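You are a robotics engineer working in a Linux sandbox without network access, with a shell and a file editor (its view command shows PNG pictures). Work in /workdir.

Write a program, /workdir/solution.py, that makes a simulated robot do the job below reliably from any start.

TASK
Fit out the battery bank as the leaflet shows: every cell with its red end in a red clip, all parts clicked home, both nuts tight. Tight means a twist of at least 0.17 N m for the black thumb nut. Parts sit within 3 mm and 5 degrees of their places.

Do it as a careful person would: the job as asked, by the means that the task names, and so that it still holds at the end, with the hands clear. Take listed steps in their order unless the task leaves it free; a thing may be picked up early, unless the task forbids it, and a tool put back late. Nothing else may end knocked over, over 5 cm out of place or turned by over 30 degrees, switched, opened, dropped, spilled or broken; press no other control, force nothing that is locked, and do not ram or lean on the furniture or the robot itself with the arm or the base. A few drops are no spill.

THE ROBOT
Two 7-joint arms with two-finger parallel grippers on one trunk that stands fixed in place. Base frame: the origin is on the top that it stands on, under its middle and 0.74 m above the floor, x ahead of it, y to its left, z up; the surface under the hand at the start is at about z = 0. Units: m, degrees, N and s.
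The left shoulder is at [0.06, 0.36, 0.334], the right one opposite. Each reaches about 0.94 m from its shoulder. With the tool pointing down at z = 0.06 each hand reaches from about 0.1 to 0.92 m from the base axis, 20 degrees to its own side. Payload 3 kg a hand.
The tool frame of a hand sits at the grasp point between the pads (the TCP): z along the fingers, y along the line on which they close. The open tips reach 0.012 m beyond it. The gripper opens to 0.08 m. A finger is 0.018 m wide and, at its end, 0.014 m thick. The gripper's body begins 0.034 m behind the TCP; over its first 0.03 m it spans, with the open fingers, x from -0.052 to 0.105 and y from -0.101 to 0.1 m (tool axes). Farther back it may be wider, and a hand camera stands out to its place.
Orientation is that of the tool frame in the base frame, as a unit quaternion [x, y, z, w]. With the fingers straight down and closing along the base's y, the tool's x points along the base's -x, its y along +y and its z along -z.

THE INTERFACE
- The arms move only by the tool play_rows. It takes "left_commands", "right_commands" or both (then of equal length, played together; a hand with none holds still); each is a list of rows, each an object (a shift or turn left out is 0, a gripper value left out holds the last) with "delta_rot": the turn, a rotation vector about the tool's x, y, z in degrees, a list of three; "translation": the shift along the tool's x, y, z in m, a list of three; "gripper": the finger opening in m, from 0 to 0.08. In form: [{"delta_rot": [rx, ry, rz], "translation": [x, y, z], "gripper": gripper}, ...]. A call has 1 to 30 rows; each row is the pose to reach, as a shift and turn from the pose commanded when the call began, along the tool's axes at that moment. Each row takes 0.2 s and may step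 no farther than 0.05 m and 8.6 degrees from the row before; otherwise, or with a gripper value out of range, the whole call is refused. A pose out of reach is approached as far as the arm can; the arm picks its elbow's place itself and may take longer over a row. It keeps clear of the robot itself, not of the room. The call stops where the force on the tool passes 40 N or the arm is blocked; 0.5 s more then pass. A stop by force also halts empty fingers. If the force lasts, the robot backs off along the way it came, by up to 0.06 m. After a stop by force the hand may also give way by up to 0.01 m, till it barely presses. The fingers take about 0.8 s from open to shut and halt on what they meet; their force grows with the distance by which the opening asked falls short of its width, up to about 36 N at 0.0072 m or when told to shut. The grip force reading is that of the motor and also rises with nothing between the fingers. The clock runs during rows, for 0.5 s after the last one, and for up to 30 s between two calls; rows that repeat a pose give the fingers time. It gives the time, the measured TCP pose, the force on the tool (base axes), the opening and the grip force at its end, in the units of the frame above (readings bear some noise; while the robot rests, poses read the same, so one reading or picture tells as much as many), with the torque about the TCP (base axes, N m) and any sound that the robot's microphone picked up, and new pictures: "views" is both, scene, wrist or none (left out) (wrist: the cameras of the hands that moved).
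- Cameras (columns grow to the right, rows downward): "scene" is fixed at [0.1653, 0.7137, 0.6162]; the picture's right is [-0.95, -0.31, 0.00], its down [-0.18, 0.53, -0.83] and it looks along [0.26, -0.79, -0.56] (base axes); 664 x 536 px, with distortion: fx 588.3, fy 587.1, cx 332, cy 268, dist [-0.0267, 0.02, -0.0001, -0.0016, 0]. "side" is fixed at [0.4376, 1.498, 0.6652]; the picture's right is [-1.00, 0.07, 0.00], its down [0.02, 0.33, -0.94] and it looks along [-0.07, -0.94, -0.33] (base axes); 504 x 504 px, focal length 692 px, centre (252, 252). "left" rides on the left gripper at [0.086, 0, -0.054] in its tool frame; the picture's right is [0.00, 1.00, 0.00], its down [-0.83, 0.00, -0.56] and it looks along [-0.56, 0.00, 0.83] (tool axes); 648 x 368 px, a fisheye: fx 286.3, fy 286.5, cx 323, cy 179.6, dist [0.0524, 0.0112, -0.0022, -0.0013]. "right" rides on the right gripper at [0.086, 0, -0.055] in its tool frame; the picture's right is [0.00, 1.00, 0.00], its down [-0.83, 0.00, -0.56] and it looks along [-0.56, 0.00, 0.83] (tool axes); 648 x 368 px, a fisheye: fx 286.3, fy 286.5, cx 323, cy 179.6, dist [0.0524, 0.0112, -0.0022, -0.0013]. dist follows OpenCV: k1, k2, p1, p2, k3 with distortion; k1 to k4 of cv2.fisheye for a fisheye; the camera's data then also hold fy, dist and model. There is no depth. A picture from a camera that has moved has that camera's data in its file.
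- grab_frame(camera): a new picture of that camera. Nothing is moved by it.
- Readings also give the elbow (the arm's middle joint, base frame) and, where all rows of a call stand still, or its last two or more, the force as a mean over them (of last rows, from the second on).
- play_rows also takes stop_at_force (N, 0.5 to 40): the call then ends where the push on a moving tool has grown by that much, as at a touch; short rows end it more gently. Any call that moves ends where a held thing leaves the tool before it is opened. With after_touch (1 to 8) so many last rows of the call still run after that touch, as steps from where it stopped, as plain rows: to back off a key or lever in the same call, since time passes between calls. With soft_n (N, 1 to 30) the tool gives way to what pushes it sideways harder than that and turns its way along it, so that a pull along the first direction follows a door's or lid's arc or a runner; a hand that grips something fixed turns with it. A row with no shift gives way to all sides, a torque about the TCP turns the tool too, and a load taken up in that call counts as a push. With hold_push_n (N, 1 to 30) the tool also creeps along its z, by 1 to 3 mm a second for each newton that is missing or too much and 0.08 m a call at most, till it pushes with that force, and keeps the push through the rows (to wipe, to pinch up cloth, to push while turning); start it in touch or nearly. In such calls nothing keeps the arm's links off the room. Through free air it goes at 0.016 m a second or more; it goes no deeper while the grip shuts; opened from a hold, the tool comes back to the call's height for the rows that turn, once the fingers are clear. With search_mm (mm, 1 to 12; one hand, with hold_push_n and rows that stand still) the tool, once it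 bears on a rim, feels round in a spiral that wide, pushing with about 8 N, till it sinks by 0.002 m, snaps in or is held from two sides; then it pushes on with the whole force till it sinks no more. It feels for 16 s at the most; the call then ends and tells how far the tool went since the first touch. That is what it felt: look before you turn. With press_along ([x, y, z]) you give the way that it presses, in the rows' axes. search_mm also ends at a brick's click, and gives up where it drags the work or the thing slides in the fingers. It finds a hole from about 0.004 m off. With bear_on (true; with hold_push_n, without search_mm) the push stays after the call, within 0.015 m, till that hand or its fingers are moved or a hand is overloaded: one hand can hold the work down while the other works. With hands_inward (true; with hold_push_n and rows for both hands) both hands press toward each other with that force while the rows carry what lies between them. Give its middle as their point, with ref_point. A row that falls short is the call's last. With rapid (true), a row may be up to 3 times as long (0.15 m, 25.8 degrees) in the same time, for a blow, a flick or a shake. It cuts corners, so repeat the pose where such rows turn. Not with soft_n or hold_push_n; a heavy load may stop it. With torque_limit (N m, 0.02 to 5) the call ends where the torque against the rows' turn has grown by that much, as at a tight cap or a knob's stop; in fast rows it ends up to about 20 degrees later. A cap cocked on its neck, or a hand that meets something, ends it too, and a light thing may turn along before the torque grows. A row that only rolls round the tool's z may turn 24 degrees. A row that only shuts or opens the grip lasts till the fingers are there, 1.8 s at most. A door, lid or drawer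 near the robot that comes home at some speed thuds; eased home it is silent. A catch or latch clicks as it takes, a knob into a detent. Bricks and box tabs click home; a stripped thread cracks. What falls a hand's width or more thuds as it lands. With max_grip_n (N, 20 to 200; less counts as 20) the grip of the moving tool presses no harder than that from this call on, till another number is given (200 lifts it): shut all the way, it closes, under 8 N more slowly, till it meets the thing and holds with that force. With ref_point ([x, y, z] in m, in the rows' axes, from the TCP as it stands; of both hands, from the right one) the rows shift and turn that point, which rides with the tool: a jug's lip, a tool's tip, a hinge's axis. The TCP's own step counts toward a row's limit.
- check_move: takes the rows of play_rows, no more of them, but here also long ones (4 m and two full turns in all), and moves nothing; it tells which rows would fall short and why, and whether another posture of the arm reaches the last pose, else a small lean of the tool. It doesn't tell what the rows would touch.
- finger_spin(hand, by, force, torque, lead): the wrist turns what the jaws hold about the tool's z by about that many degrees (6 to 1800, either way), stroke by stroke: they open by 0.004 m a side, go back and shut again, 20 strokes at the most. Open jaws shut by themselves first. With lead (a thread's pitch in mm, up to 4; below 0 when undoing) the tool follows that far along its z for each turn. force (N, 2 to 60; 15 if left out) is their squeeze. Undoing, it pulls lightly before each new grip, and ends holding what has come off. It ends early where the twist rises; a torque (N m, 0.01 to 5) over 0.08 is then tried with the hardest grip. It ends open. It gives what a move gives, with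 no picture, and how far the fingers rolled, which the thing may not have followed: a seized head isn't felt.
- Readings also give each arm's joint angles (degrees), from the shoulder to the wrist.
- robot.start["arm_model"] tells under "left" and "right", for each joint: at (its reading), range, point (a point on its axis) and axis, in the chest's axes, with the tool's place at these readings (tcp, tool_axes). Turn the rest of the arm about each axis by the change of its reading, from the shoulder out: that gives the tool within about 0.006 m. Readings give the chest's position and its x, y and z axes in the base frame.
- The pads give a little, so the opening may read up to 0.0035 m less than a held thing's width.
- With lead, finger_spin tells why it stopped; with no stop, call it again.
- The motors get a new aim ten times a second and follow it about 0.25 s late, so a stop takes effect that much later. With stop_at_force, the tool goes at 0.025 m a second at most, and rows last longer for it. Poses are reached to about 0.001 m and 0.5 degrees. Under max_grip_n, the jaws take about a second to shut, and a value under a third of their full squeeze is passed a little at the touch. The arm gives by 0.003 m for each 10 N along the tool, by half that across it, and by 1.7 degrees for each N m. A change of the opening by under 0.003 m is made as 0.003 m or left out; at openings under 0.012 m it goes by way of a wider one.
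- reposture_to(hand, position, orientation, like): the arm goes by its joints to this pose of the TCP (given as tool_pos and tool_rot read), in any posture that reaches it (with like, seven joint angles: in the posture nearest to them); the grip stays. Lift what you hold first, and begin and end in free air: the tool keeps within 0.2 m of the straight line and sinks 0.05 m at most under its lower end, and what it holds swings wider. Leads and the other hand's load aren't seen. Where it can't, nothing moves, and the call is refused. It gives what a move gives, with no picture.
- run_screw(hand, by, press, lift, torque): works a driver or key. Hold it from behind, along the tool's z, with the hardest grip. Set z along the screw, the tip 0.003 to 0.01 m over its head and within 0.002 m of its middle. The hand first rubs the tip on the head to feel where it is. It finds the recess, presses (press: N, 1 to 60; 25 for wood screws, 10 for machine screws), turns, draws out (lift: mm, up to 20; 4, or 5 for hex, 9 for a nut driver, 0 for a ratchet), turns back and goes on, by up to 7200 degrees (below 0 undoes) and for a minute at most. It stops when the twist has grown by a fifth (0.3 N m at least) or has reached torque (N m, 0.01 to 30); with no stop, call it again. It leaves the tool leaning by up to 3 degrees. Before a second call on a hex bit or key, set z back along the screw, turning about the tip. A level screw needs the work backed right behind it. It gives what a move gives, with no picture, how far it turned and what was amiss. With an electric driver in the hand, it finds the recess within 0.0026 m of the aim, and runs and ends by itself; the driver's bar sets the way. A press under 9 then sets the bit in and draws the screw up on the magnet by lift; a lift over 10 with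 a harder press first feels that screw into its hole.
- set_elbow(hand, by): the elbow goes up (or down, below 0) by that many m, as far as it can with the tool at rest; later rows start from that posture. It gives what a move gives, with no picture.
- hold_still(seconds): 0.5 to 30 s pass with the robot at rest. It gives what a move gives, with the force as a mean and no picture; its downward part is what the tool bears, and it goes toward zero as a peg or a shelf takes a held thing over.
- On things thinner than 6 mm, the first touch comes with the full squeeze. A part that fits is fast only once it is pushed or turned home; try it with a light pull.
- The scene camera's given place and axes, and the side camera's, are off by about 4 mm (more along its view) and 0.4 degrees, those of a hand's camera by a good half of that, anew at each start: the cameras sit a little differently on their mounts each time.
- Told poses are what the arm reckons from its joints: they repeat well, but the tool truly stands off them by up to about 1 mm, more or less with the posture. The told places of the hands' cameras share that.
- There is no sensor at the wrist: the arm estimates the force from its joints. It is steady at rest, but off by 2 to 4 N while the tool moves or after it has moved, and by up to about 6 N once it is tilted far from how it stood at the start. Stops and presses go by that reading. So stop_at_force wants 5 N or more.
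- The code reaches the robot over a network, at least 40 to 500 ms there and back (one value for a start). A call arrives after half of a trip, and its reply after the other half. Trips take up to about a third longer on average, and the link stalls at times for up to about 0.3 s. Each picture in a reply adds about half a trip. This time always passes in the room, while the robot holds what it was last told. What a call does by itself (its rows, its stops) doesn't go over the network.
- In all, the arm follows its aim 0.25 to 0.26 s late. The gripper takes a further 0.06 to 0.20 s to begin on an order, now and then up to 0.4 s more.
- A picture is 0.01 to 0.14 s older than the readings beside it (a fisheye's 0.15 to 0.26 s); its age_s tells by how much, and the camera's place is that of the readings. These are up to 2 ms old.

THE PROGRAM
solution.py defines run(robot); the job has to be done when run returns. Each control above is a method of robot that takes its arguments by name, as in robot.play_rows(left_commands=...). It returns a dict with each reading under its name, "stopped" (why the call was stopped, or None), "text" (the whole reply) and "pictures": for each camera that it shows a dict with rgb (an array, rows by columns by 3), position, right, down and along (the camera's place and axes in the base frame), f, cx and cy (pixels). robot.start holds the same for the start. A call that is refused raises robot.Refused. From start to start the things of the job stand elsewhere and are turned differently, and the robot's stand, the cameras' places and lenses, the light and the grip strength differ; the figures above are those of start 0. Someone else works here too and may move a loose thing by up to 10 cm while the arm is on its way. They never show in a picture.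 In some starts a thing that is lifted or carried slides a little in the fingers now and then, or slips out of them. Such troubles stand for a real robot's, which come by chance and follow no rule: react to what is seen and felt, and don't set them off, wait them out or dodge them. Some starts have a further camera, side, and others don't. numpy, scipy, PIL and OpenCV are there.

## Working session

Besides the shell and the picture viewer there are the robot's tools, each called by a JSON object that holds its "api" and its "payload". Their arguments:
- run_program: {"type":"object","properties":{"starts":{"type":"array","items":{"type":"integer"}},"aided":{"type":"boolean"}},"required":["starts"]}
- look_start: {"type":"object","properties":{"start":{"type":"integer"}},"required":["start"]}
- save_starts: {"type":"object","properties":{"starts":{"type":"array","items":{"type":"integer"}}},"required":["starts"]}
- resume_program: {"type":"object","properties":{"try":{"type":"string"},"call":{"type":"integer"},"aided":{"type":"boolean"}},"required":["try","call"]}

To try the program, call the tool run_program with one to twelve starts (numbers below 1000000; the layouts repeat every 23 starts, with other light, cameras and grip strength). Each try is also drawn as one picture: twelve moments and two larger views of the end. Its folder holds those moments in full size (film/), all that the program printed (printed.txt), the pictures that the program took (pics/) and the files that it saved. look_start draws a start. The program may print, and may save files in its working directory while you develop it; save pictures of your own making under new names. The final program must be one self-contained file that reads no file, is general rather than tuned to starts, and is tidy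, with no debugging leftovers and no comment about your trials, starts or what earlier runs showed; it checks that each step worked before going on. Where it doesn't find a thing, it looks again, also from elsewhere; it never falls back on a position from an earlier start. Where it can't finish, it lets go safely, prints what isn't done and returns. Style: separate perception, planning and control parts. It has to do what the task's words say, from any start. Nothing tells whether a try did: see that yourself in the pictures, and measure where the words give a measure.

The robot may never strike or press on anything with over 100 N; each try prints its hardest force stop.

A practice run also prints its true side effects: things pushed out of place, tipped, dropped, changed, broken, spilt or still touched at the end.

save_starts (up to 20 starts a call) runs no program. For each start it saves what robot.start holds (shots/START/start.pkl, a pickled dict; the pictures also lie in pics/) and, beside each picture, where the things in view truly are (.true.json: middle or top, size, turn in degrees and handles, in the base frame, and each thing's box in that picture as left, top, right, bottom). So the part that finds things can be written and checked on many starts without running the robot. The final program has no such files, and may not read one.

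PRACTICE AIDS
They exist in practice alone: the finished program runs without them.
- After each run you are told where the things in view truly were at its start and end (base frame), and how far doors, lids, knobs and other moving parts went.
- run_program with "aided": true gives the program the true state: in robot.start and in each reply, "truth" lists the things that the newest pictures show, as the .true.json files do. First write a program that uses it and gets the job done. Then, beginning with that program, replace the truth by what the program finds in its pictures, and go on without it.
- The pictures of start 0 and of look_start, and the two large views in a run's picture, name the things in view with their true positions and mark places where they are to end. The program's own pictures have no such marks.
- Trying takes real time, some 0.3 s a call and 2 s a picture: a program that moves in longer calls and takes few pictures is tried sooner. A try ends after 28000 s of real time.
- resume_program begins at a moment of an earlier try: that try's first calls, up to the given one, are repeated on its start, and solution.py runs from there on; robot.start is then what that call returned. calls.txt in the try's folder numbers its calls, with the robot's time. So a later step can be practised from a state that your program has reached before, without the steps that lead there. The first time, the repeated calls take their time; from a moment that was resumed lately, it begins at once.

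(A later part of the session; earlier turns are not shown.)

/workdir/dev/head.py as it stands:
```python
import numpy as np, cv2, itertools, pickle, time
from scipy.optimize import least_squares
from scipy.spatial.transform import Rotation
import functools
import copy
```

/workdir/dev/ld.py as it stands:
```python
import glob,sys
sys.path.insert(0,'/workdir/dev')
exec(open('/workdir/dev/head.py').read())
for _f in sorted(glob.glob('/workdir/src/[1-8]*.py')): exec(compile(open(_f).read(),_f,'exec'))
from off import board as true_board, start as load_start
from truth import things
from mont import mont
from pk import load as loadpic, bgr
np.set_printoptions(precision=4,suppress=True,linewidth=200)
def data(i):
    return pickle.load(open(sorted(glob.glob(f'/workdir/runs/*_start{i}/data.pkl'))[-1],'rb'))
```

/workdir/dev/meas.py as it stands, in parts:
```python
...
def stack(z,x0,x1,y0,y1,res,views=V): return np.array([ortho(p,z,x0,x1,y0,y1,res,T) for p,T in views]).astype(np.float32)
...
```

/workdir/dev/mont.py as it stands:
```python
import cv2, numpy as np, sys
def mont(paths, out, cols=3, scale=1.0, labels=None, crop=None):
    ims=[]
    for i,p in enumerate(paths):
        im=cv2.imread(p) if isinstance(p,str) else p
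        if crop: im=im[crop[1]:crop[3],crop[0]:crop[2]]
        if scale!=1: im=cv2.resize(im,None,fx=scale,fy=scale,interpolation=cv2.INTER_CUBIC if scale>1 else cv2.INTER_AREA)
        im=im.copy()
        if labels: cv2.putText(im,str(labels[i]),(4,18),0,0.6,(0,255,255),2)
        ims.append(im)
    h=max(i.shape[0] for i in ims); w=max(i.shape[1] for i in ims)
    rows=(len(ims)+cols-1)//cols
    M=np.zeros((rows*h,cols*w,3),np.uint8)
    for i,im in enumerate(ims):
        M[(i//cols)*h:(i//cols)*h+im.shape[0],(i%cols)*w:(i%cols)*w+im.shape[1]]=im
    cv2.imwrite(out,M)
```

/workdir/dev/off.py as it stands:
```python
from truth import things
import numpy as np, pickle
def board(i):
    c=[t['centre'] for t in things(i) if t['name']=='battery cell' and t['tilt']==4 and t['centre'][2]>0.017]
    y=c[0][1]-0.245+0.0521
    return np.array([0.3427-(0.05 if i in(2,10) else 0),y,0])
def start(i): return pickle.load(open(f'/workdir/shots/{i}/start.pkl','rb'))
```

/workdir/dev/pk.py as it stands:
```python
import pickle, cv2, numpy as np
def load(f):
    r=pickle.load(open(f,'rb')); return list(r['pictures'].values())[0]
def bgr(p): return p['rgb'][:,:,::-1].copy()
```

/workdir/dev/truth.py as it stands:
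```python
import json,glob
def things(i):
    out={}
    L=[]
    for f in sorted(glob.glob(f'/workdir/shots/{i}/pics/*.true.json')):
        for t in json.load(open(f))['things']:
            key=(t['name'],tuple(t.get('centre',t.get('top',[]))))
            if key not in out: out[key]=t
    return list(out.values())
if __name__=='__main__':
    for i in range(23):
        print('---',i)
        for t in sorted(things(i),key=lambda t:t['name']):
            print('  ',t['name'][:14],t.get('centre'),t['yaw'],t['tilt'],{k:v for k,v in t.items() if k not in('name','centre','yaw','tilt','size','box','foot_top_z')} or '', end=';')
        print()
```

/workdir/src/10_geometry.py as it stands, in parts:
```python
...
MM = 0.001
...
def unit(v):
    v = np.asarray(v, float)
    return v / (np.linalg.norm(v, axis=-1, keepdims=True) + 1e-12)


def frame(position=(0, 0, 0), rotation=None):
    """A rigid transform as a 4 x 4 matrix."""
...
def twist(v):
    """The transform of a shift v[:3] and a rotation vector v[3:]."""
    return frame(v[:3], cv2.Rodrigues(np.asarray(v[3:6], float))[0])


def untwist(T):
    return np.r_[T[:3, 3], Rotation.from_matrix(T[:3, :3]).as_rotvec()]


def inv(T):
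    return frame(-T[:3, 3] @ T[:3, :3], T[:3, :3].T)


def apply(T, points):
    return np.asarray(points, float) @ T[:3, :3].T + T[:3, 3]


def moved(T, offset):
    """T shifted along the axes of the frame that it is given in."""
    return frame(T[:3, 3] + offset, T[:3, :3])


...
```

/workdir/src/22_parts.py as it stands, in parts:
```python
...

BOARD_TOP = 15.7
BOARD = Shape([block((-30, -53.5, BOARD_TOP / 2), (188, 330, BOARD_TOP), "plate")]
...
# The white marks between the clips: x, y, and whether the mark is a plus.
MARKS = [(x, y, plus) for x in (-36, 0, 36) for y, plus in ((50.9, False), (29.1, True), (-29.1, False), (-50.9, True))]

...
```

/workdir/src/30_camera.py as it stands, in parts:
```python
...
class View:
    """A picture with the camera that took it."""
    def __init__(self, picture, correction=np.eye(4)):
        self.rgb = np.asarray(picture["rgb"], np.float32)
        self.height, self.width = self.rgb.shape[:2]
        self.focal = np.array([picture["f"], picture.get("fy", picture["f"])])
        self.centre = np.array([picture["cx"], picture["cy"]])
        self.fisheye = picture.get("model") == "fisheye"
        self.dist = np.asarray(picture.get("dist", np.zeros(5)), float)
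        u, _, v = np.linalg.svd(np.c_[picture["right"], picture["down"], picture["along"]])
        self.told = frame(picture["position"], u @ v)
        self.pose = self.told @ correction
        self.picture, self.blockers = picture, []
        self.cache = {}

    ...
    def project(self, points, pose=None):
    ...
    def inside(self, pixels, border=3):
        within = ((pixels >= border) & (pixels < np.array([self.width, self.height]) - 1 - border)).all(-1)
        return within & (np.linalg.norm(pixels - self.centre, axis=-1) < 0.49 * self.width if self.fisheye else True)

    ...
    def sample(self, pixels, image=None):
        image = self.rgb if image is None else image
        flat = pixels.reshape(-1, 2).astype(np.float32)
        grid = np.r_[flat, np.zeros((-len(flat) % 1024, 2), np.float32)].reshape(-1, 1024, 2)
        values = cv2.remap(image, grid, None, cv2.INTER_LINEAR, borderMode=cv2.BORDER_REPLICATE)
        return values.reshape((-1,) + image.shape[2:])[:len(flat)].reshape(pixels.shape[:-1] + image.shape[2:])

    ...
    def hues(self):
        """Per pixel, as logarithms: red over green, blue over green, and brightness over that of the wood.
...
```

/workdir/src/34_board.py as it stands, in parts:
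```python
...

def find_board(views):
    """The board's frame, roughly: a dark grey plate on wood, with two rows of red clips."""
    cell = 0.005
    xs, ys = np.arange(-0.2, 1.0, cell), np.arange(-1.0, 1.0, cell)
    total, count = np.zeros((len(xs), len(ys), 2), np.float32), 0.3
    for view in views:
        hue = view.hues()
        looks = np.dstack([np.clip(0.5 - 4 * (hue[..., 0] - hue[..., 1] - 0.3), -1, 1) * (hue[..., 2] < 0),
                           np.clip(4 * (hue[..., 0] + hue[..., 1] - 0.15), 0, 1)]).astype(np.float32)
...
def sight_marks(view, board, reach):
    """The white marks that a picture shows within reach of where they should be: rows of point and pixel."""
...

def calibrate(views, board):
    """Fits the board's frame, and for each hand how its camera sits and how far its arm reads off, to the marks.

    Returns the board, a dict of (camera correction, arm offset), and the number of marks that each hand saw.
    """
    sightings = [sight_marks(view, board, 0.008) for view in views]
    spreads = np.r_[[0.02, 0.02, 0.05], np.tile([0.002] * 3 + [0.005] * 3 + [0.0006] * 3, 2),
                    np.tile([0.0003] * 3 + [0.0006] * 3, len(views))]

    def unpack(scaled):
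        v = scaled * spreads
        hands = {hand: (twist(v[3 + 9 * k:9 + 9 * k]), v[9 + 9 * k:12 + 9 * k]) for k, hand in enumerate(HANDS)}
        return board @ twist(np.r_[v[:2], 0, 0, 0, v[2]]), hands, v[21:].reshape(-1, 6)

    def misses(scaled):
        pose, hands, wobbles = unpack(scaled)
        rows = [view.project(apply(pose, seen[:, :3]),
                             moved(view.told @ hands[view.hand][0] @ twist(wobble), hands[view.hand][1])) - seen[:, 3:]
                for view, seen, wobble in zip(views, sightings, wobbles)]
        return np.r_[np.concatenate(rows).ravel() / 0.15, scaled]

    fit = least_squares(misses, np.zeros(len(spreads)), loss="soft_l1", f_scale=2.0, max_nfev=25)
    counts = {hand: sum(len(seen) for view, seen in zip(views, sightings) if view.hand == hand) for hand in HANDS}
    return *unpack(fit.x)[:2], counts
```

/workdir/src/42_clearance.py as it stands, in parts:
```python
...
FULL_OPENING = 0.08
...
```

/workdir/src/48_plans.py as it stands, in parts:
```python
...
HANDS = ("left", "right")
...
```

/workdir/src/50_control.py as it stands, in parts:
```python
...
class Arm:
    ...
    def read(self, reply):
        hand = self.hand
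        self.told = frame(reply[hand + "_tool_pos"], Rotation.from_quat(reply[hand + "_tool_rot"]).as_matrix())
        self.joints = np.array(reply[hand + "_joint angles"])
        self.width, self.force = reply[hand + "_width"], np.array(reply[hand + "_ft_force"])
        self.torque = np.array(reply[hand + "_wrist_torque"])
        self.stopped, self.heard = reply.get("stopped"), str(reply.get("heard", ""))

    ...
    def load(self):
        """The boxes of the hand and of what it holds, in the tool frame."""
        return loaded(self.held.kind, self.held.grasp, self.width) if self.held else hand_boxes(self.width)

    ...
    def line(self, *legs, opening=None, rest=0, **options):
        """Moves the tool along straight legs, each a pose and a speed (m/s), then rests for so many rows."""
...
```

```bash
cd /workdir/dev; cat >> ld.py <<'E'
def raw_views(i):
    d=data(i); out=[]
    for v in d['views']:
        V=View(v['picture']); V.hand=v['hand']; V.tag=v['tag']; V.joints=v['joints']; out.append(V)
    return d,out
def cal_views(i):
    d,vs=raw_views(i); board,hands=pickle.load(open(f'/workdir/dev/cal/{i}.pkl','rb'))
    for V in vs: V.pose=moved(V.told@hands[V.hand][0],hands[V.hand][1])
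    return d,vs,board
E
mkdir -p cal; cat > b1.py <<'E'
from ld import *
for i in range(23):
    d,vs=raw_views(i); t=time.time()
    b=find_board([v for v in vs if v.tag=='high']); t1=time.time()
    if b is None: print(i,'none'); continue
    e0=untwist(inv(d['board'])@b)
    B,hands,n=calibrate([v for v in vs if v.tag=='calib'],b); e=untwist(inv(d['board'])@B)
    pickle.dump((B,hands),open(f'cal/{i}.pkl','wb'))
    print(i,(e0[[0,1,5]]*1000).round(1),(e[[0,1,5]]*1000).round(1),list(n.values()),*[(np.r_[untwist(h[0]),h[1]]*1000).round(1) for h in hands.values()],'%.1f %.1f'%(t1-t,time.time()-t1))
E
python b1.py
```

```text
0 [-1.8  1.1 -2.8] [-0.   0.3 -1.5] [21, 18] [-0.6 -1.3  2.3 -3.6  0.6  1.6  0.3  0.3 -0.1] [-1.3  0.4 -0.7  1.2  0.7  1.9 -0.3 -0.3  0.9] 0.6 0.5
1 [-4.9 -0.5 -2.1] [-0.2 -0.  -1.5] [18, 20] [ 4.5  0.  -0.7 -0.1  0.6 -2.7 -0.8 -0.2  0.6] [-1.2  0.8 -0.9 -2.2  2.7 -3.5  0.8  0.2  0.6] 0.6 0.5
2 [ -2.5   0.4 -20.5] [-0.3  0.6 -1.6] [20, 21] [-1.7  0.6 -4.  -1.4 -0.2  3.9 -0.6  0.3  1.2] [-0.5 -1.2 -4.5 -5.  -2.5  0.3  0.6 -0.3  0.6] 0.6 0.6
3 [-2.2  2.6 -2.8] [0.2 0.8 0. ] [18, 15] [ 2.7  0.6 -2.2 -3.5 -3.1  3.1 -0.3  0.   0.2] [-1.5  1.6 -3.   0.5  2.4  0.5  0.3 -0.   0.2] 0.6 0.5
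4 [-2.9  2.7  1. ] [-0.7  0.7 -1.1] [14, 18] [ 0.4  1.4 -3.8  2.1 -4.2 -0.2 -0.9  0.2  0.7] [-1.2  0.5  0.2  0.4  2.6  0.5  0.9 -0.2  0.2] 0.6 0.6
5 [-3.3  2.4  3.2] [ 0.4  1.1 -0.1] [21, 18] [-1.7  0.6  1.8  0.6 -0.8  0.9 -0.4  1.2  0.4] [-1.3  0.  -1.  -1.8  0.  -1.5  0.4 -1.2  0.8] 0.6 0.6
6 [-5.1  5.5 -0.3] [ 0.4 -0.5 -0.8] [21, 13] [-0.2  1.1 -5.9 -0.9 -0.4 -0.   0.7 -0.7  0.6] [-1.2  1.   5.3  1.1 -0.5  1.8 -0.7  0.7 -0.1] 0.6 0.5
7 [ 0.2 -2.4  1.7] [ 0.2 -0.3 -1.7] [13, 20] [ 2.6 -1.8 -1.2  1.   1.8  2.9 -0.2 -0.6  0.7] [ 0.  -1.4 -1.5 -5.3  2.8  0.   0.2  0.6  1. ] 0.6 0.6
8 [-6.3  2.1 -1. ] [-0.   0.5  5.1] [12, 21] [-2.1  2.  -0.1 -6.   0.5 -7.8 -0.6 -0.3  0. ] [ -1.8  -0.2   1.3 -10.1   2.    1.2   0.6   0.3   0.6] 0.5 0.6
9 [-0.1 -1.3  7.2] [ 0.9 -0.9 -1.2] [24, 18] [-1.8  3.  -2.2  1.8  2.9  6.1  0.7 -0.2  0.7] [ 0.5  1.  -2.9  5.1  6.8  4.  -0.7  0.2  0.4] 0.6 0.5
10 [-0.7 -0.9  4.2] [-0.4  0.1  0.5] [21, 15] [ 2.4  0.  -0.  -3.7  3.5  1.6 -0.8 -0.6  0.3] [ 0.4 -0.4 -6.7  2.3  3.8  1.7  0.8  0.6  0.1] 0.6 0.6
11 [ 2.  -4.1 -1.8] [ 0.8 -0.3  1.6] [21, 18] [-0.9  0.7  6.7 -2.1  7.4  0.8  0.8  0.3  0.1] [-0.9 -1.  -1.   0.5  2.1 -2.3 -0.8 -0.3  1.2] 0.6 0.5
12 [-5.1 -2.4 -2.7] [-0.2 -0.7 -4.5] [15, 19] [ 1.   1.7 -0.8 -1.7  2.4 -2.  -0.4 -0.4  0.3] [ 3.1  1.4  3.2 -5.8 -1.7 -2.1  0.4  0.4  0.1] 0.6 0.6
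13 [-3.6 -1.  -6.8] [ 0.3  1.  -2.6] [15, 21] [ 1.5  1.9  0.6 -2.2  3.  -0.9 -0.3  1.   0.3] [ 1.7 -0.6 -4.4 -6.5  2.1 -2.7  0.3 -1.   0.6] 0.5 0.5
14 [-3.1 -3.3  2.9] [0.2 0.7 2.5] [23, 9] [-0.1  1.3  0.9 -3.4  2.1  0.7 -0.4  0.5  0.2] [ 4.6  1.9 -4.7 -1.3  5.   0.4  0.4 -0.5  0.8] 0.5 0.5
15 [-1.4 -0.6 -3. ] [ 0.3 -0.7 -0.6] [21, 18] [ 0.6 -0.3  2.1 -1.5 -1.1 -3.4  0.9 -0.4  0.2] [-1.5 -0.  -2.  -1.3  3.4  0.9 -1.   0.4  0.9] 0.5 0.5
16 [0.6 0.9 1. ] [0.7 0.1 1.2] [18, 17] [-1.7 -1.4  0.7 -1.2 -1.9 -0.2  1.1  0.6  1.1] [-1.4  0.7 -4.6 -2.6 -1.8  6.8 -1.1 -0.6  0.4] 0.5 0.6
17 [-3.5  3.7  2.9] [ 0.6 -0.2 -3.4] [23, 9] [ 0.9 -0.2 -0.1  0.6 -0.4 -3.1  0.9  0.2  0.2] [-2.5  3.  -1.1  1.2  0.3 -0.  -0.9 -0.2  0.5] 0.5 0.6
18 [-1.8 -0.3 -1.4] [ 0.7  0.3 -0.7] [21, 18] [-1.   2.5  0.9  0.1  1.   0.9  0.1  0.9  0.1] [ 0.   1.8 -7.5 -0.7  4.4 -1.1 -0.1 -0.9  0.8] 0.5 0.6
19 [-5.8 -4.6 -3. ] [-0.8 -0.1 -4.6] [9, 6] [-0.1 -0.4  3.   1.6  3.5  0.1 -0.9  0.6 -0.5] [-1.3  2.5 -1.3 -5.2  0.9  4.6  0.9 -0.6  0.4] 0.5 0.5
20 [-3.1 -0.2  4.5] [ 1.  -0.3  1.9] [21, 18] [-0.4 -0.4 -1.4  0.4  1.2  0.6  1.2  0.1  1.4] [-0.9  0.1 -1.4 -2.9  5.2  0.2 -1.2 -0.1  0.8] 0.5 0.4
21 [-2.1 -1.   3.2] [ 0.9  0.3 -0.2] [21, 21] [ 0.8 -1.   1.9 -7.2  0.9  1.7  0.   0.3  0. ] [-0.4  2.6 -1.5  0.7  2.9 -0.3 -0.  -0.3  0.6] 0.5 0.6
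22 [-2.5 -1.6 12.4] [ 0.8 -0.9  0.2] [18, 21] [-0.2  0.4 -1.8 -2.8 -4.8  3.9  0.2 -0.   0.5] [ 0.1  2.7  0.9  2.6  2.2  2.8 -0.2  0.   0.4] 0.5 0.5
```

```bash
cd /workdir/dev; cat > f1.py <<'E'
from ld import *
ims=[]
for i in (0,6,18):
    d,vs,B=cal_views(i)
    vs=[v for v in vs if v.hand=='right']
    m=np.median([v.rgb for v in vs],0)[:,:,::-1]
    m=np.clip((m/255)**0.6*1.3*255,0,255).astype(np.uint8)
    ims+= [m[235:345,140:250],m[235:345,400:510]]
mont(ims,'/workdir/view/a.png',cols=4,scale=3.5)
E
python f1.py
```

```text
(no output)
```

View /workdir/view/a.png

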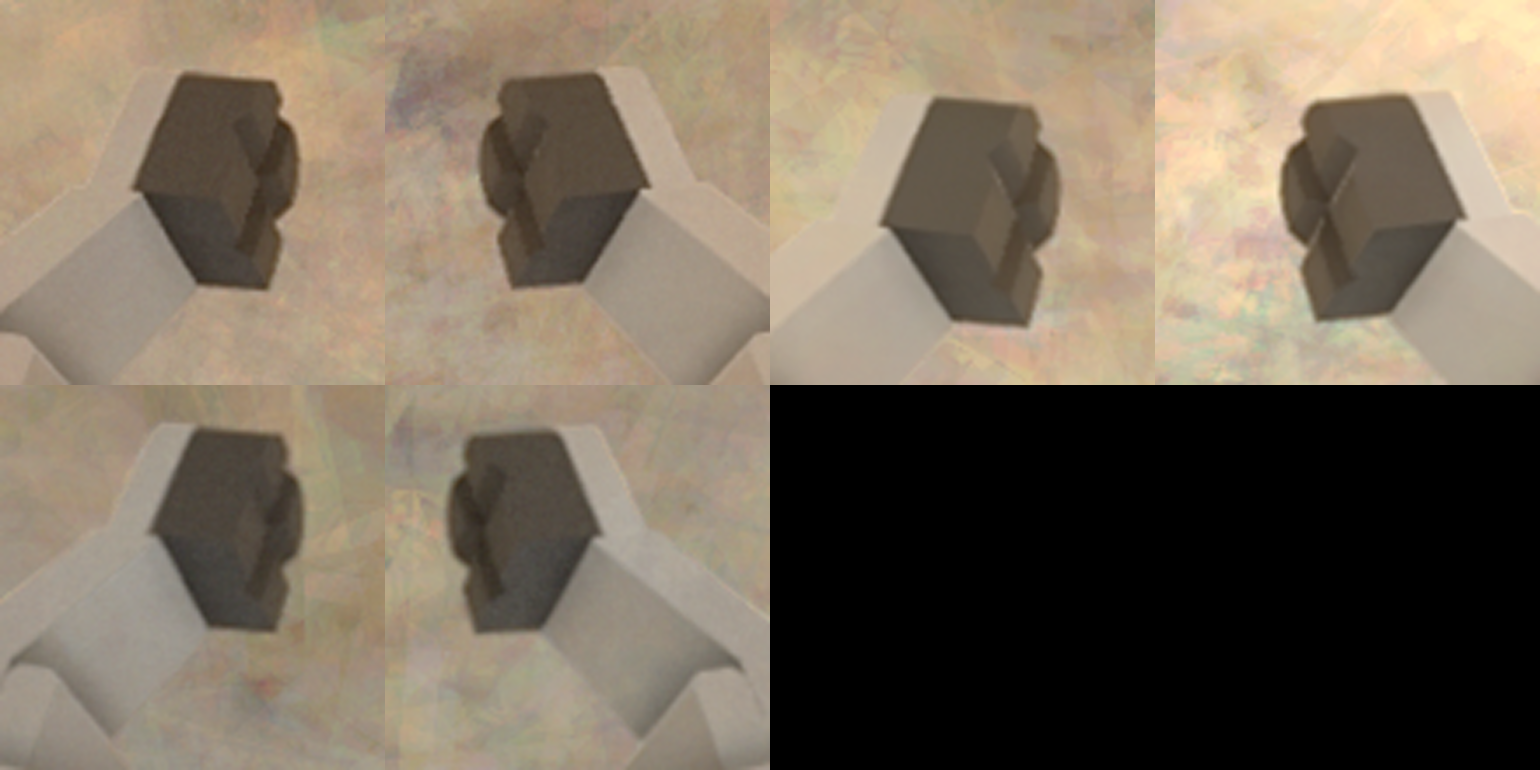

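```bash
cd /workdir/dev; cat > f2.py <<'E'
from ld import *
SEG=np.array([((9,43,12),(9,49,12)),((9,50,-4),(9,50,9)),((-9,43,-7),(-9,48,-7)),((-6,50,-7),(6,50,-7))],float)*MM
def meas(V,C):
    out=[]
    for side in (1,-1):
        for a,b in SEG:
            p=np.linspace(a,b,8)*[1,side,1]
            px=V.project(p,C); t=unit(V.project(p+unit(p[-1]-p[0])*1e-4,C)-px); n=t[:,::-1]*[1,-1]
            c=V.project(np.array([0,side*0.045,0.002]),C); n*=np.sign(((px-c)*n).sum(1))[:,None]
            offs=np.arange(-9,9.1,0.25)
            g=V.sample(px[:,None]+offs[None,:,None]*n[:,None]).mean((0,2)); g=np.log(g+5)
            dg=np.convolve(g,[1,1,0,-1,-1],'same'); dg[:3]=dg[-3:]=0; k=dg.argmax()
            w=np.maximum(dg[max(k-6,0):k+7]-dg[k]*0.4,0); out.append((w*offs[max(k-6,0):k+7]).sum()/w.sum())
    return out
R=[]
for i in range(23):
    d,vs,B=cal_views(i); _,hands=pickle.load(open(f'cal/{i}.pkl','rb'))
    for h in HANDS:
        v=[x for x in vs if x.hand==h and x.tag in('calib','high')]
        V=copy.copy(v[0]); V.rgb=np.mean([x.rgb for x in v],0).astype(np.float32)
        mount=inv(v[0].joints[h][2])@v[0].told
        R.append([meas(V,mount),meas(V,mount@hands[h][0])])
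R=np.array(R); print(np.median(R[:,0],0),R[:,0].std(0)); print(np.median(R[:,1],0),R[:,1].std(0)); print(1.48*np.median(np.abs(R[:,1]-np.median(R[:,1],0)),0))
print(v[0].joints[h][1],mount)
E
python f2.py
```

```text
[-3.7401 -0.0843 -4.6189 -6.1785 -3.6342 -2.0072 -3.5806 -6.5922] [3.5873 4.4532 4.1289 4.0256 3.8439 4.5259 4.7041 4.3079]
[-6.7021 -1.2909 -1.8491 -3.5693 -6.5024 -2.0382 -2.0886 -5.0526] [3.6534 2.5114 2.2757 2.0857 2.9459 2.2769 2.2255 1.9124]
[2.0989 2.3446 2.7153 1.673  2.2324 2.9289 2.6334 1.9994]
0.0799 [[ 0.0008 -0.8268 -0.5624  0.0843]
 [ 1.      0.0014 -0.0007 -0.001 ]
 [ 0.0013 -0.5624  0.8268 -0.0552]
 [ 0.      0.      0.      1.    ]]
```

```bash
cd /workdir/dev; cat > f3.py <<'E'
from ld import *
# average picture of the fingers on the plane x=9 of the tool frame, with the calibrated cameras
acc=[];acc2=[]
for i in range(23):
    d,vs,B=cal_views(i); _,hands=pickle.load(open(f'cal/{i}.pkl','rb'))
    for h in HANDS:
        v=[x for x in vs if x.hand==h]
        V=copy.copy(v[0]); V.rgb=np.mean([x.rgb for x in v],0).astype(np.float32)
        C=inv(v[0].joints[h][2])@v[0].told@hands[h][0]
        y,z=np.meshgrid(np.arange(30,65,0.1),np.arange(20,-25,-0.1))
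        for side,a in((1,acc),(-1,acc2)):
            p=np.stack([np.full_like(y,9),y*side,z],-1)*MM
            im=V.sample(V.project(p,C)); a.append(im/im.mean()*110)
ims=[np.mean(acc,0),np.mean(acc2,0),acc[1],acc[13],acc[37],acc2[37]]
out=[]
for im in ims:
    im=np.ascontiguousarray(np.clip(im[:,:,::-1],0,255).astype(np.uint8))
    for k in range(0,350,50): cv2.line(im,(k,0),(k,8),(0,255,255),1); cv2.putText(im,str(30+k//10),(k,20),0,0.4,(0,255,255))
    for k in range(0,450,50): cv2.line(im,(0,k),(8,k),(0,255,255),1); cv2.putText(im,str(20-k//10),(10,k+4),0,0.4,(0,255,255))
    out.append(im)
mont(out,'/workdir/view/a.png',cols=3)
E
python f3.py
```

```text
(no output)
```

View /workdir/view/a.png

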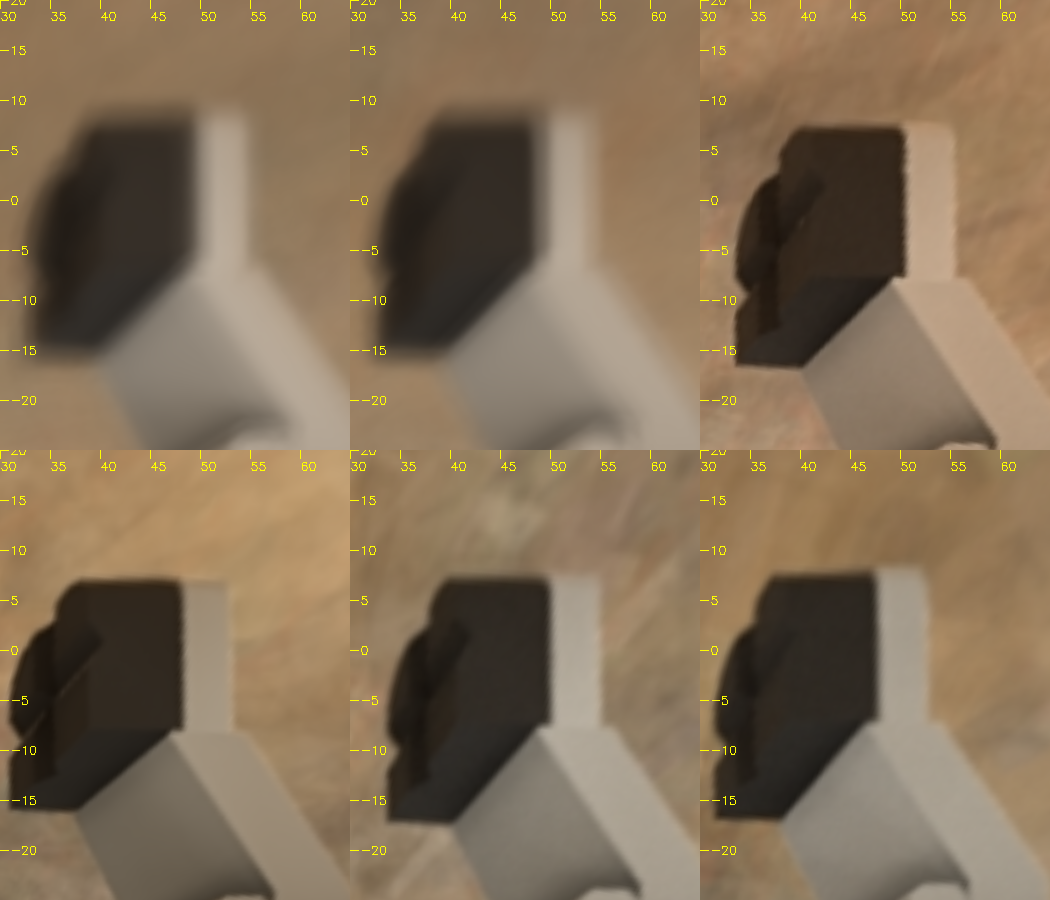

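```bash
cd /workdir/dev; cat > f4.py <<'E'
from ld import *
def edge(prof,ax):
    dg=np.gradient(cv2.GaussianBlur(prof[:,None].astype(np.float32),(0,0),2)[:,0]); k=dg.argmax()
    w=np.maximum(dg-dg[k]*0.5,0)*(np.abs(np.arange(len(dg))-k)<12); return (w*ax).sum()/w.sum()
R=[]
for i in range(23):
    d,vs,B=cal_views(i); _,hands=pickle.load(open(f'cal/{i}.pkl','rb'))
    for h in HANDS:
        v=[x for x in vs if x.hand==h and x.tag in('calib','high')]
        V=copy.copy(v[0]); V.rgb=np.mean([x.rgb for x in v],0).astype(np.float32)
        M=inv(v[0].joints[h][2])@v[0].told; row=[]
        for C in (M,M@hands[h][0]):
            r=[]
            for side in(1,-1):
                ys,zs=np.arange(30,65,0.1),np.arange(-25,20,0.1)
                y,z=np.meshgrid(ys,zs); im=np.log(V.sample(V.project(np.stack([np.full_like(y,9),y*side,z],-1)*MM,C)).mean(2)+5)
                yo=edge(im[(zs>-3)&(zs<3)][:,(ys>43)&(ys<55)].mean(0),ys[(ys>43)&(ys<55)])
                zt=edge(im[zs>1][:,(ys>yo-8)&(ys<yo-2)].mean(1),zs[zs>1])
                s=(zs<-10)&(zs>-22); zb=-edge(im[s][:,(ys>yo-15)&(ys<yo-11)].mean(1)[::-1],-zs[s][::-1])
                r+=[yo*side,zt,zb]
            row.append(r)
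        R.append(row)
R=np.array(R)
for k,n in enumerate(('told','BA')):
    for j,h in enumerate(HANDS): print(n,h,R[j::2,k].mean(0).round(2),R[j::2,k].std(0).round(2))
E
python f4.py
```

```text
told left [ 49.53   9.21 -15.02 -49.6    9.16 -14.93] [2.05 2.14 1.92 1.88 2.11 1.88]
told right [ 49.54  10.1  -13.89 -48.25   9.91 -14.12] [2.34 1.91 1.72 1.92 2.13 2.24]
BA left [ 49.51   8.35 -15.72 -49.06   8.36 -15.58] [0.58 0.95 0.98 0.86 0.91 0.75]
BA right [ 49.47   8.28 -15.75 -49.01   8.46 -15.57] [1.38 1.46 1.21 1.08 1.4  1.19]
```

```bash
cd /workdir; python - <<'E'
s=open('src/34_board.py').read()
a=s.index('def calibrate')
s=s[:a]+'''def sight_pads(views, mount, opening):
    """Edges of the finger pads in a hand's pictures: rows of pixel, axis across the edge, and its place on that axis.

    Places are those on the plane of the pads' front faces, in the tool frame.
    """
    ys, zs = np.arange(-10, 18, 0.1) * MM + opening / 2, np.arange(-24, 18, 0.1) * MM
    mean = np.log(np.mean([view.rgb for view in views], (0, 3)) + 5).astype(np.float32)

    def rise(profile, places):
        slope = np.gradient(gaussian_filter1d(profile, 2))
        near = np.abs(np.arange(len(slope)) - slope.argmax()) < 12
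        return np.average(places, weights=np.maximum(slope - slope.max() / 2, 0) * near + 1e-12)

    rows = []
    for side in (1, -1):
        grid = np.stack(np.broadcast_arrays(PAD_FRONT * MM, side * ys[:, None], zs[None, :]), -1)
        face = views[0].sample(views[0].project(grid, mount), mean)
        outer = ys > ys[0] + 0.012
        back = rise(face[outer][:, np.abs(zs - 0.001) < 0.003].mean(1), ys[outer])
        tip = rise(face[np.abs(ys - back + 0.005) < 0.003][:, zs > 0.001].mean(0), zs[zs > 0.001])
        behind = np.flatnonzero(np.abs(zs - tip + 0.024) < 0.004)[::-1]
        heel = rise(face[np.abs(ys - back + 0.013) < 0.002][:, behind].mean(0), zs[behind])
        for y, z, axis, place in ((back, tip - 0.008, 1, side * (opening / 2 + PAD_BACK * MM)),
                                  (back - 0.005, tip, 2, PAD_TIP * MM), (back - 0.013, heel, 2, PAD_HEEL * MM)):
            rows.append(np.r_[views[0].project([PAD_FRONT * MM, side * y, z], mount), axis, place])
    return np.array(rows)


def calibrate(views, board, mounts):
    """Fits the board's frame, and for each hand how its camera sits and how far its arm reads off.

    Returns the board, a dict of (camera correction, arm offset), and the number of marks that each hand saw.
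    """
    sightings = [sight_marks(view, board, 0.008) for view in views]
    own = {hand: [view for view in views if view.hand == hand] for hand in HANDS}
    pads = {hand: sight_pads(own[hand], mounts[hand], FULL_OPENING) for hand in HANDS}
    pad_rays = {hand: own[hand][0].rays(pads[hand][:, :2]) @ own[hand][0].pose[:3, :3] for hand in HANDS}
    spreads = np.r_[[0.02, 0.02, 0.05], np.tile([0.0016, 0.0016, 0.0033] + [0.0035] * 3 + [0.0007] * 3, 2),
                    np.tile([0.0003] * 3 + [0.0006] * 3, len(views))]

    def unpack(scaled):
        v = scaled * spreads
        hands = {hand: (twist(v[3 + 9 * k:9 + 9 * k]), v[9 + 9 * k:12 + 9 * k]) for k, hand in enumerate(HANDS)}
        return board @ twist(np.r_[v[:2], 0, 0, 0, v[2]]), hands, v[21:].reshape(-1, 6)

    def misses(scaled):
        pose, hands, wobbles = unpack(scaled)
        rows = [(view.project(apply(pose, seen[:, :3]), moved(view.told @ hands[view.hand][0] @ twist(wobble),
                                                              hands[view.hand][1])) - seen[:, 3:]).ravel() / 0.15
                for view, seen, wobble in zip(views, sightings, wobbles)]
        for hand in HANDS:
            camera = mounts[hand] @ hands[hand][0]
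            rays = pad_rays[hand] @ camera[:3, :3].T
            points = camera[:3, 3] + rays * (PAD_FRONT * MM - camera[0, 3]) / rays[:, :1]
            rows.append((points[np.arange(len(points)), pads[hand][:, 2].astype(int)] - pads[hand][:, 3]) / 0.00015)
        return np.concatenate(rows + [scaled])

    fit = least_squares(misses, np.zeros(len(spreads)), loss="soft_l1", f_scale=2.0, max_nfev=30)
    calibrate.fit = fit
    counts = {hand: sum(len(seen) for view, seen in zip(views, sightings) if view.hand == hand) for hand in HANDS}
    return *unpack(fit.x)[:2], counts
'''
s=s.replace('def find_board','''# A finger pad as its hand's camera sees it (mm): the front face's x, and on that plane the pad's back
# (from its gripping face), its tip and the far edge of its heel.
PAD_FRONT, PAD_BACK, PAD_TIP, PAD_HEEL = 9.0, 9.25, 8.9, -15.1


def find_board''')
open('src/34_board.py','w').write(s)
E
sed -i 's/^from scipy.optimize/from scipy.ndimage import gaussian_filter1d\nfrom scipy.optimize/' dev/head.py
cd dev; cat > b2.py <<'E'
from ld import *
import ld
P=[]
for i in range(23):
    d,vs=raw_views(i); B,_=pickle.load(open(f'cal/{i}.pkl','rb'))
    vs=[v for v in vs if v.tag in('calib','high')]
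    P.append((vs,B,{v.hand:inv(v.joints[v.hand][2])@v.told for v in vs},d['board']))
    for v in vs: v.picture=None
def total(show=False):
    c=0;X=[];F=[]
    for vs,B,m,tb in P:
        B2,hands,n=calibrate(vs,B,m); f=calibrate.fit; c+=f.cost
        X.append([np.r_[untwist(h[0]),h[1]]*1000 for h in hands.values()]); k=len(f.x); F.append(f.fun[-k-12:-k]*0.15)
        if show: pickle.dump((B2,hands),open(f'cal/{len(X)-1}.pkl','wb'))
    X=np.array(X).reshape(-1,9); F=np.array(F).reshape(-1,6)
    print('cost %.0f'%c,X.mean(0).round(2),X.std(0).round(2),'pad',F.mean(0).round(2),F.std(0).round(2),flush=True)
exec(sys.argv[1])
E
python b2.py "
total()
ld.PAD_TIP+=0.7; ld.PAD_HEEL+=0.6; total()
ld.PAD_TIP-=1.4; ld.PAD_HEEL-=1.2; total()
ld.PAD_TIP+=0.7; ld.PAD_HEEL+=0.6; ld.PAD_BACK+=0.4; total()
ld.PAD_BACK-=0.4; M=ld.MARKS; ld.MARKS=[(x*1.01,y,k) for x,y,k in M]; total()
ld.MARKS=[(x,y*1.01,k) for x,y,k in M]; total()
ld.MARKS=[(x*1.01,y*1.01,k) for x,y,k in M]; total()
"
```

```text
cost 972 [-0.2   0.03 -0.55 -3.    1.76 -0.78  0.    0.    0.88] [1.86 1.42 2.82 3.39 2.61 2.71 0.73 0.59 0.47] pad [ 0.   -0.02  0.    0.02 -0.05  0.03] [0.24 0.17 0.19 0.19 0.21 0.18]
cost 1053 [-0.2  -0.39 -0.06 -3.51  1.74 -0.86  0.    0.    1.37] [1.86 1.42 2.83 3.46 2.62 2.73 0.74 0.61 0.48] pad [ 0.04 -0.08  0.03 -0.01 -0.12  0.05] [0.24 0.18 0.19 0.19 0.22 0.18]
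cost 960 [-0.2   0.46 -1.02 -2.46  1.77 -0.7   0.    0.    0.39] [1.86 1.42 2.81 3.34 2.62 2.71 0.72 0.58 0.47] pad [-0.04  0.04 -0.03  0.05  0.02  0.  ] [0.24 0.17 0.19 0.2  0.21 0.18]
cost 1054 [-0.24 -0.24 -0.93 -4.1   1.99 -0.78  0.    0.    0.59] [1.84 1.42 2.82 3.39 2.65 2.78 0.72 0.58 0.5 ] pad [-0.17  0.04 -0.05  0.17  0.01 -0.02] [0.28 0.17 0.2  0.25 0.21 0.18]
cost 2161 [-0.25  0.1  -0.71 -1.76  2.08 -0.97  0.    0.    1.69] [1.9  1.45 2.83 3.72 2.93 2.69 0.71 0.62 0.52] pad [ 0.07  0.   -0.03 -0.05 -0.04 -0.01] [0.21 0.17 0.2  0.21 0.21 0.18]
cost 2041 [-0.11 -0.05 -0.8  -2.86  1.29 -0.7   0.    0.    1.61] [1.87 1.44 2.83 3.55 3.09 2.62 0.74 0.59 0.53] pad [ 0.17  0.01 -0.04 -0.08 -0.03 -0.03] [0.3  0.18 0.19 0.16 0.21 0.19]
cost 1405 [-0.18  0.02 -0.96 -1.68  1.75 -0.89  0.    0.    2.47] [1.87 1.42 2.83 3.38 2.82 2.64 0.74 0.63 0.49] pad [ 0.23  0.03 -0.07 -0.16 -0.02 -0.06] [0.34 0.18 0.19 0.23 0.21 0.19]
```

```bash
cd /workdir/dev; sed -i 's/self.centre = np.array(\[picture\["cx"\], picture\["cy"\]\])/self.centre = np.array([picture["cx"], picture["cy"]]) - 0.5/' ../src/30_camera.py; python b2.py "
total()
ld.PAD_TIP-=0.4; ld.PAD_HEEL-=0.35; total()
ld.PAD_BACK-=0.2; total()
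M=ld.MARKS; ld.MARKS=[(x*0.995,y*0.995,k) for x,y,k in M]; total()
ld.MARKS=[(x,y*0.998,k) for x,y,k in M]; total()
ld.MARKS=[(x,np.sign(y)*(51 if abs(y)>40 else 29),k) for x,y,k in M]; total()
"
```

```text
cost 953 [-0.23 -0.02 -0.57 -1.59  0.23 -0.7   0.    0.    0.83] [1.86 1.42 2.82 3.3  2.56 2.74 0.72 0.59 0.46] pad [-0.01 -0.01  0.01  0.01 -0.06  0.02] [0.24 0.17 0.19 0.19 0.21 0.18]
cost 941 [-0.23  0.23 -0.84 -1.28  0.23 -0.65  0.    0.    0.55] [1.86 1.42 2.81 3.27 2.57 2.74 0.72 0.58 0.46] pad [-0.03  0.02 -0.    0.02 -0.02  0.01] [0.24 0.17 0.2  0.2  0.21 0.18]
cost 946 [-0.21  0.36 -0.65 -0.72  0.11 -0.64  0.    0.    0.7 ] [1.87 1.42 2.81 3.26 2.54 2.71 0.72 0.59 0.45] pad [ 0.06 -0.01  0.02 -0.05 -0.05  0.03] [0.24 0.17 0.19 0.2  0.21 0.18]
cost 1033 [-0.24  0.39 -0.41 -1.25  0.24 -0.61 -0.    0.   -0.04] [1.85 1.41 2.79 3.29 2.49 2.79 0.72 0.57 0.47] pad [-0.08 -0.03  0.07  0.05 -0.06  0.08] [0.25 0.16 0.2  0.2  0.2  0.19]
cost 1006 [-0.23  0.39 -0.59 -0.63  0.26 -0.67 -0.    0.    0.57] [1.86 1.42 2.8  3.36 2.54 2.73 0.72 0.58 0.46] pad [ 0.02 -0.01  0.03 -0.02 -0.05  0.04] [0.24 0.17 0.2  0.2  0.21 0.18]
cost 929 [-0.22  0.37 -0.65 -0.64  0.18 -0.64  0.    0.    0.7 ] [1.86 1.42 2.81 3.33 2.55 2.71 0.73 0.58 0.46] pad [ 0.05 -0.01  0.02 -0.05 -0.05  0.03] [0.25 0.17 0.19 0.19 0.21 0.18]
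```

```bash
cd /workdir; sed -i 's/9.0, 9.25, 8.9, -15.1/9.0, 9.15, 8.5, -15.45/' src/34_board.py; sed -i 's/BOARD_TOP = 15.7/BOARD_TOP = 15.0/; s/((50.9, False), (29.1, True), (-29.1, False), (-50.9, True))/((51, False), (29, True), (-29, False), (-51, True))/' src/22_parts.py; cd dev; python b2.py "total(True)"
cat > c2.py <<'E'
from ld import *
import collections
d,vs,B=cal_views(3)
for t in d['truth'][:3]: print(t)
n=collections.Counter()
for i in range(23):
    for t in data(i)['truth']: n[t['name'],t['tilt'],tuple(t['size'])]+=1
for k in sorted(n): print(k,n[k],end='; ')
E
python c2.py | cut -c1-5000
```

```text
cost 897 [-0.23  0.31 -0.73 -0.84  0.28 -0.6  -0.    0.    0.01] [1.85 1.42 2.81 3.3  2.58 2.75 0.71 0.58 0.44] pad [ 0.    0.    0.02 -0.   -0.02  0.03] [0.23 0.16 0.2  0.19 0.21 0.18]
{'name': 'cell cover', 'centre': [0.514, -0.36, 0.011], 'size': [0.212, 0.104, 0.022], 'yaw': -93.0, 'tilt': 0, 'foot_top_z': [0.0, 0.022]}
{'name': 'yellow fuse', 'centre': [0.536, -0.716, 0.005], 'size': [0.009, 0.029, 0.032], 'yaw': -4.0, 'tilt': 90, 'foot_top_z': [0.0, 0.009]}
{'name': 'green fuse', 'centre': [0.147, -0.44, 0.005], 'size': [0.009, 0.029, 0.032], 'yaw': -103.0, 'tilt': 90, 'foot_top_z': [0.0, 0.009]}
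('battery cell', 0, (0.069, 0.021, 0.021)) 33; ('battery cell', 4, (0.069, 0.021, 0.021)) 94; ('battery cell', 7, (0.069, 0.021, 0.021)) 1; ('battery cell', 27, (0.069, 0.021, 0.021)) 2; ('battery cell', 35, (0.069, 0.021, 0.021)) 1; ('battery cell', 44, (0.069, 0.021, 0.021)) 1; ('battery cell', 65, (0.069, 0.021, 0.021)) 1; ('battery cell', 81, (0.069, 0.021, 0.021)) 1; ('battery cell', 142, (0.069, 0.021, 0.021)) 1; ('battery cell', 165, (0.069, 0.021, 0.021)) 1; ('battery cell', 168, (0.069, 0.021, 0.021)) 1; ('battery cell', 171, (0.069, 0.021, 0.021)) 1; ('black relay', 90, (0.028, 0.028, 0.036)) 23; ('black thumb nut', 0, (0.024, 0.024, 0.015)) 2; ('blue fuse', 90, (0.009, 0.029, 0.032)) 23; ('cell cover', 0, (0.212, 0.104, 0.022)) 23; ('charging module', 0, (0.04, 0.026, 0.03)) 15; ('charging module', 3, (0.04, 0.026, 0.03)) 1; ('charging module', 8, (0.04, 0.026, 0.03)) 1; ('charging module', 12, (0.04, 0.026, 0.03)) 1; ('charging module', 13, (0.04, 0.026, 0.03)) 1; ('charging module', 40, (0.04, 0.026, 0.03)) 1; ('charging module', 90, (0.04, 0.026, 0.03)) 3; ('charging module', 180, (0.04, 0.026, 0.03)) 1; ('green fuse', 64, (0.009, 0.029, 0.032)) 1; ('green fuse', 90, (0.009, 0.029, 0.032)) 22; ('isolator link', 90, (0.016, 0.03, 0.04)) 1; ('isolator link', 96, (0.016, 0.03, 0.04)) 21; ('isolator link', 107, (0.016, 0.03, 0.04)) 1; ('orange fuse', 90, (0.009, 0.029, 0.032)) 23; ('purple relay', 43, (0.028, 0.028, 0.036)) 1; ('purple relay', 90, (0.028, 0.028, 0.036)) 23; ('volt meter', 0, (0.048, 0.026, 0.028)) 12; ('volt meter', 43, (0.048, 0.026, 0.028)) 1; ('volt meter', 90, (0.048, 0.026, 0.028)) 10; ('yellow fuse', 0, (0.009, 0.029, 0.032)) 1; ('yellow fuse', 80, (0.009, 0.029, 0.032)) 1; ('yellow fuse', 90, (0.009, 0.029, 0.032)) 21; 
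```

```bash
cd /workdir/dev; cat > c3.py <<'E'
from ld import *
import collections
S=collections.defaultdict(list); rng=np.random.default_rng(0)
for i in range(23):
    d,vs,B=cal_views(i)
    for V in vs:
        if V.tag in('high',): continue
        H=V.hues()
        for t in d['truth']:
            c=np.array(t['centre']); px=V.project(c)
            if np.linalg.norm(V.eye-c)>0.33 or not(V.inside(px,20) and px[1]<235): continue
            if t['name'] in('purple relay','charging module') and i in(2,7): continue
            n=t['name']; r=0.004 if 'fuse' in n or 'cover' in n else 0.007
            S[n].append(V.sample(V.project(c+rng.uniform(-r,r,(30,3))*[1,1,0.5]),H))
        p=apply(B,np.c_[rng.uniform(-300,300,200),rng.uniform(-580,280,200),np.zeros(200)]*MM); px=V.project(p); ok=V.inside(px,20)&(px[:,1]<235)
        S['bg'].append(V.sample(px[ok],H)) if ok.any() else 0
        V.cache={}
S={k:np.concatenate(v) for k,v in S.items()}
pickle.dump(S,open('colours.pkl','wb'))
E
python c3.py; cat > c4.py <<'E'
import pickle,numpy as np,cv2
from mont import mont
S=pickle.load(open(__import__('sys').argv[1],'rb')); ims=[];L=[]
for k,v in sorted(S.items()):
    out=[]
    h=np.histogram2d(v[:,1],v[:,0],bins=130,range=[[-2,1.25],[-1.6,1.65]])[0]; h2=np.histogram2d(v[:,2],v[:,0]-v[:,1],bins=[60,130],range=[[-2.2,0.8],[-2.5,2.5]])[0]
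    for h in(h,h2):
        im=cv2.applyColorMap((np.log1p(h)/np.log1p(h.max())*255).astype(np.uint8)[::-1].copy(),cv2.COLORMAP_INFERNO); out.append(cv2.resize(im,None,fx=2,fy=2,interpolation=0))
    im=out[0]
    for u in np.arange(-1.5,1.6,0.5): cv2.line(im,(int((u+1.6)*80),0),(int((u+1.6)*80),259),(70,70,70) if u else (0,130,0),1)
    for u in np.arange(-1.5,1.3,0.5): cv2.line(im,(0,int((1.25-u)*80)),(259,int((1.25-u)*80)),(70,70,70) if u else (0,130,0),1)
    for u in np.arange(-2,1,0.5): cv2.line(out[1],(0,int((0.8-u)*40)),(259,int((0.8-u)*40)),(70,70,70) if u else (0,130,0),1)
    ims.append(np.vstack(out)); L.append(k)
mont(ims,'/workdir/view/a.png',cols=5,labels=L)
E
python c4.py colours.pkl
```

```text
(no output)
```

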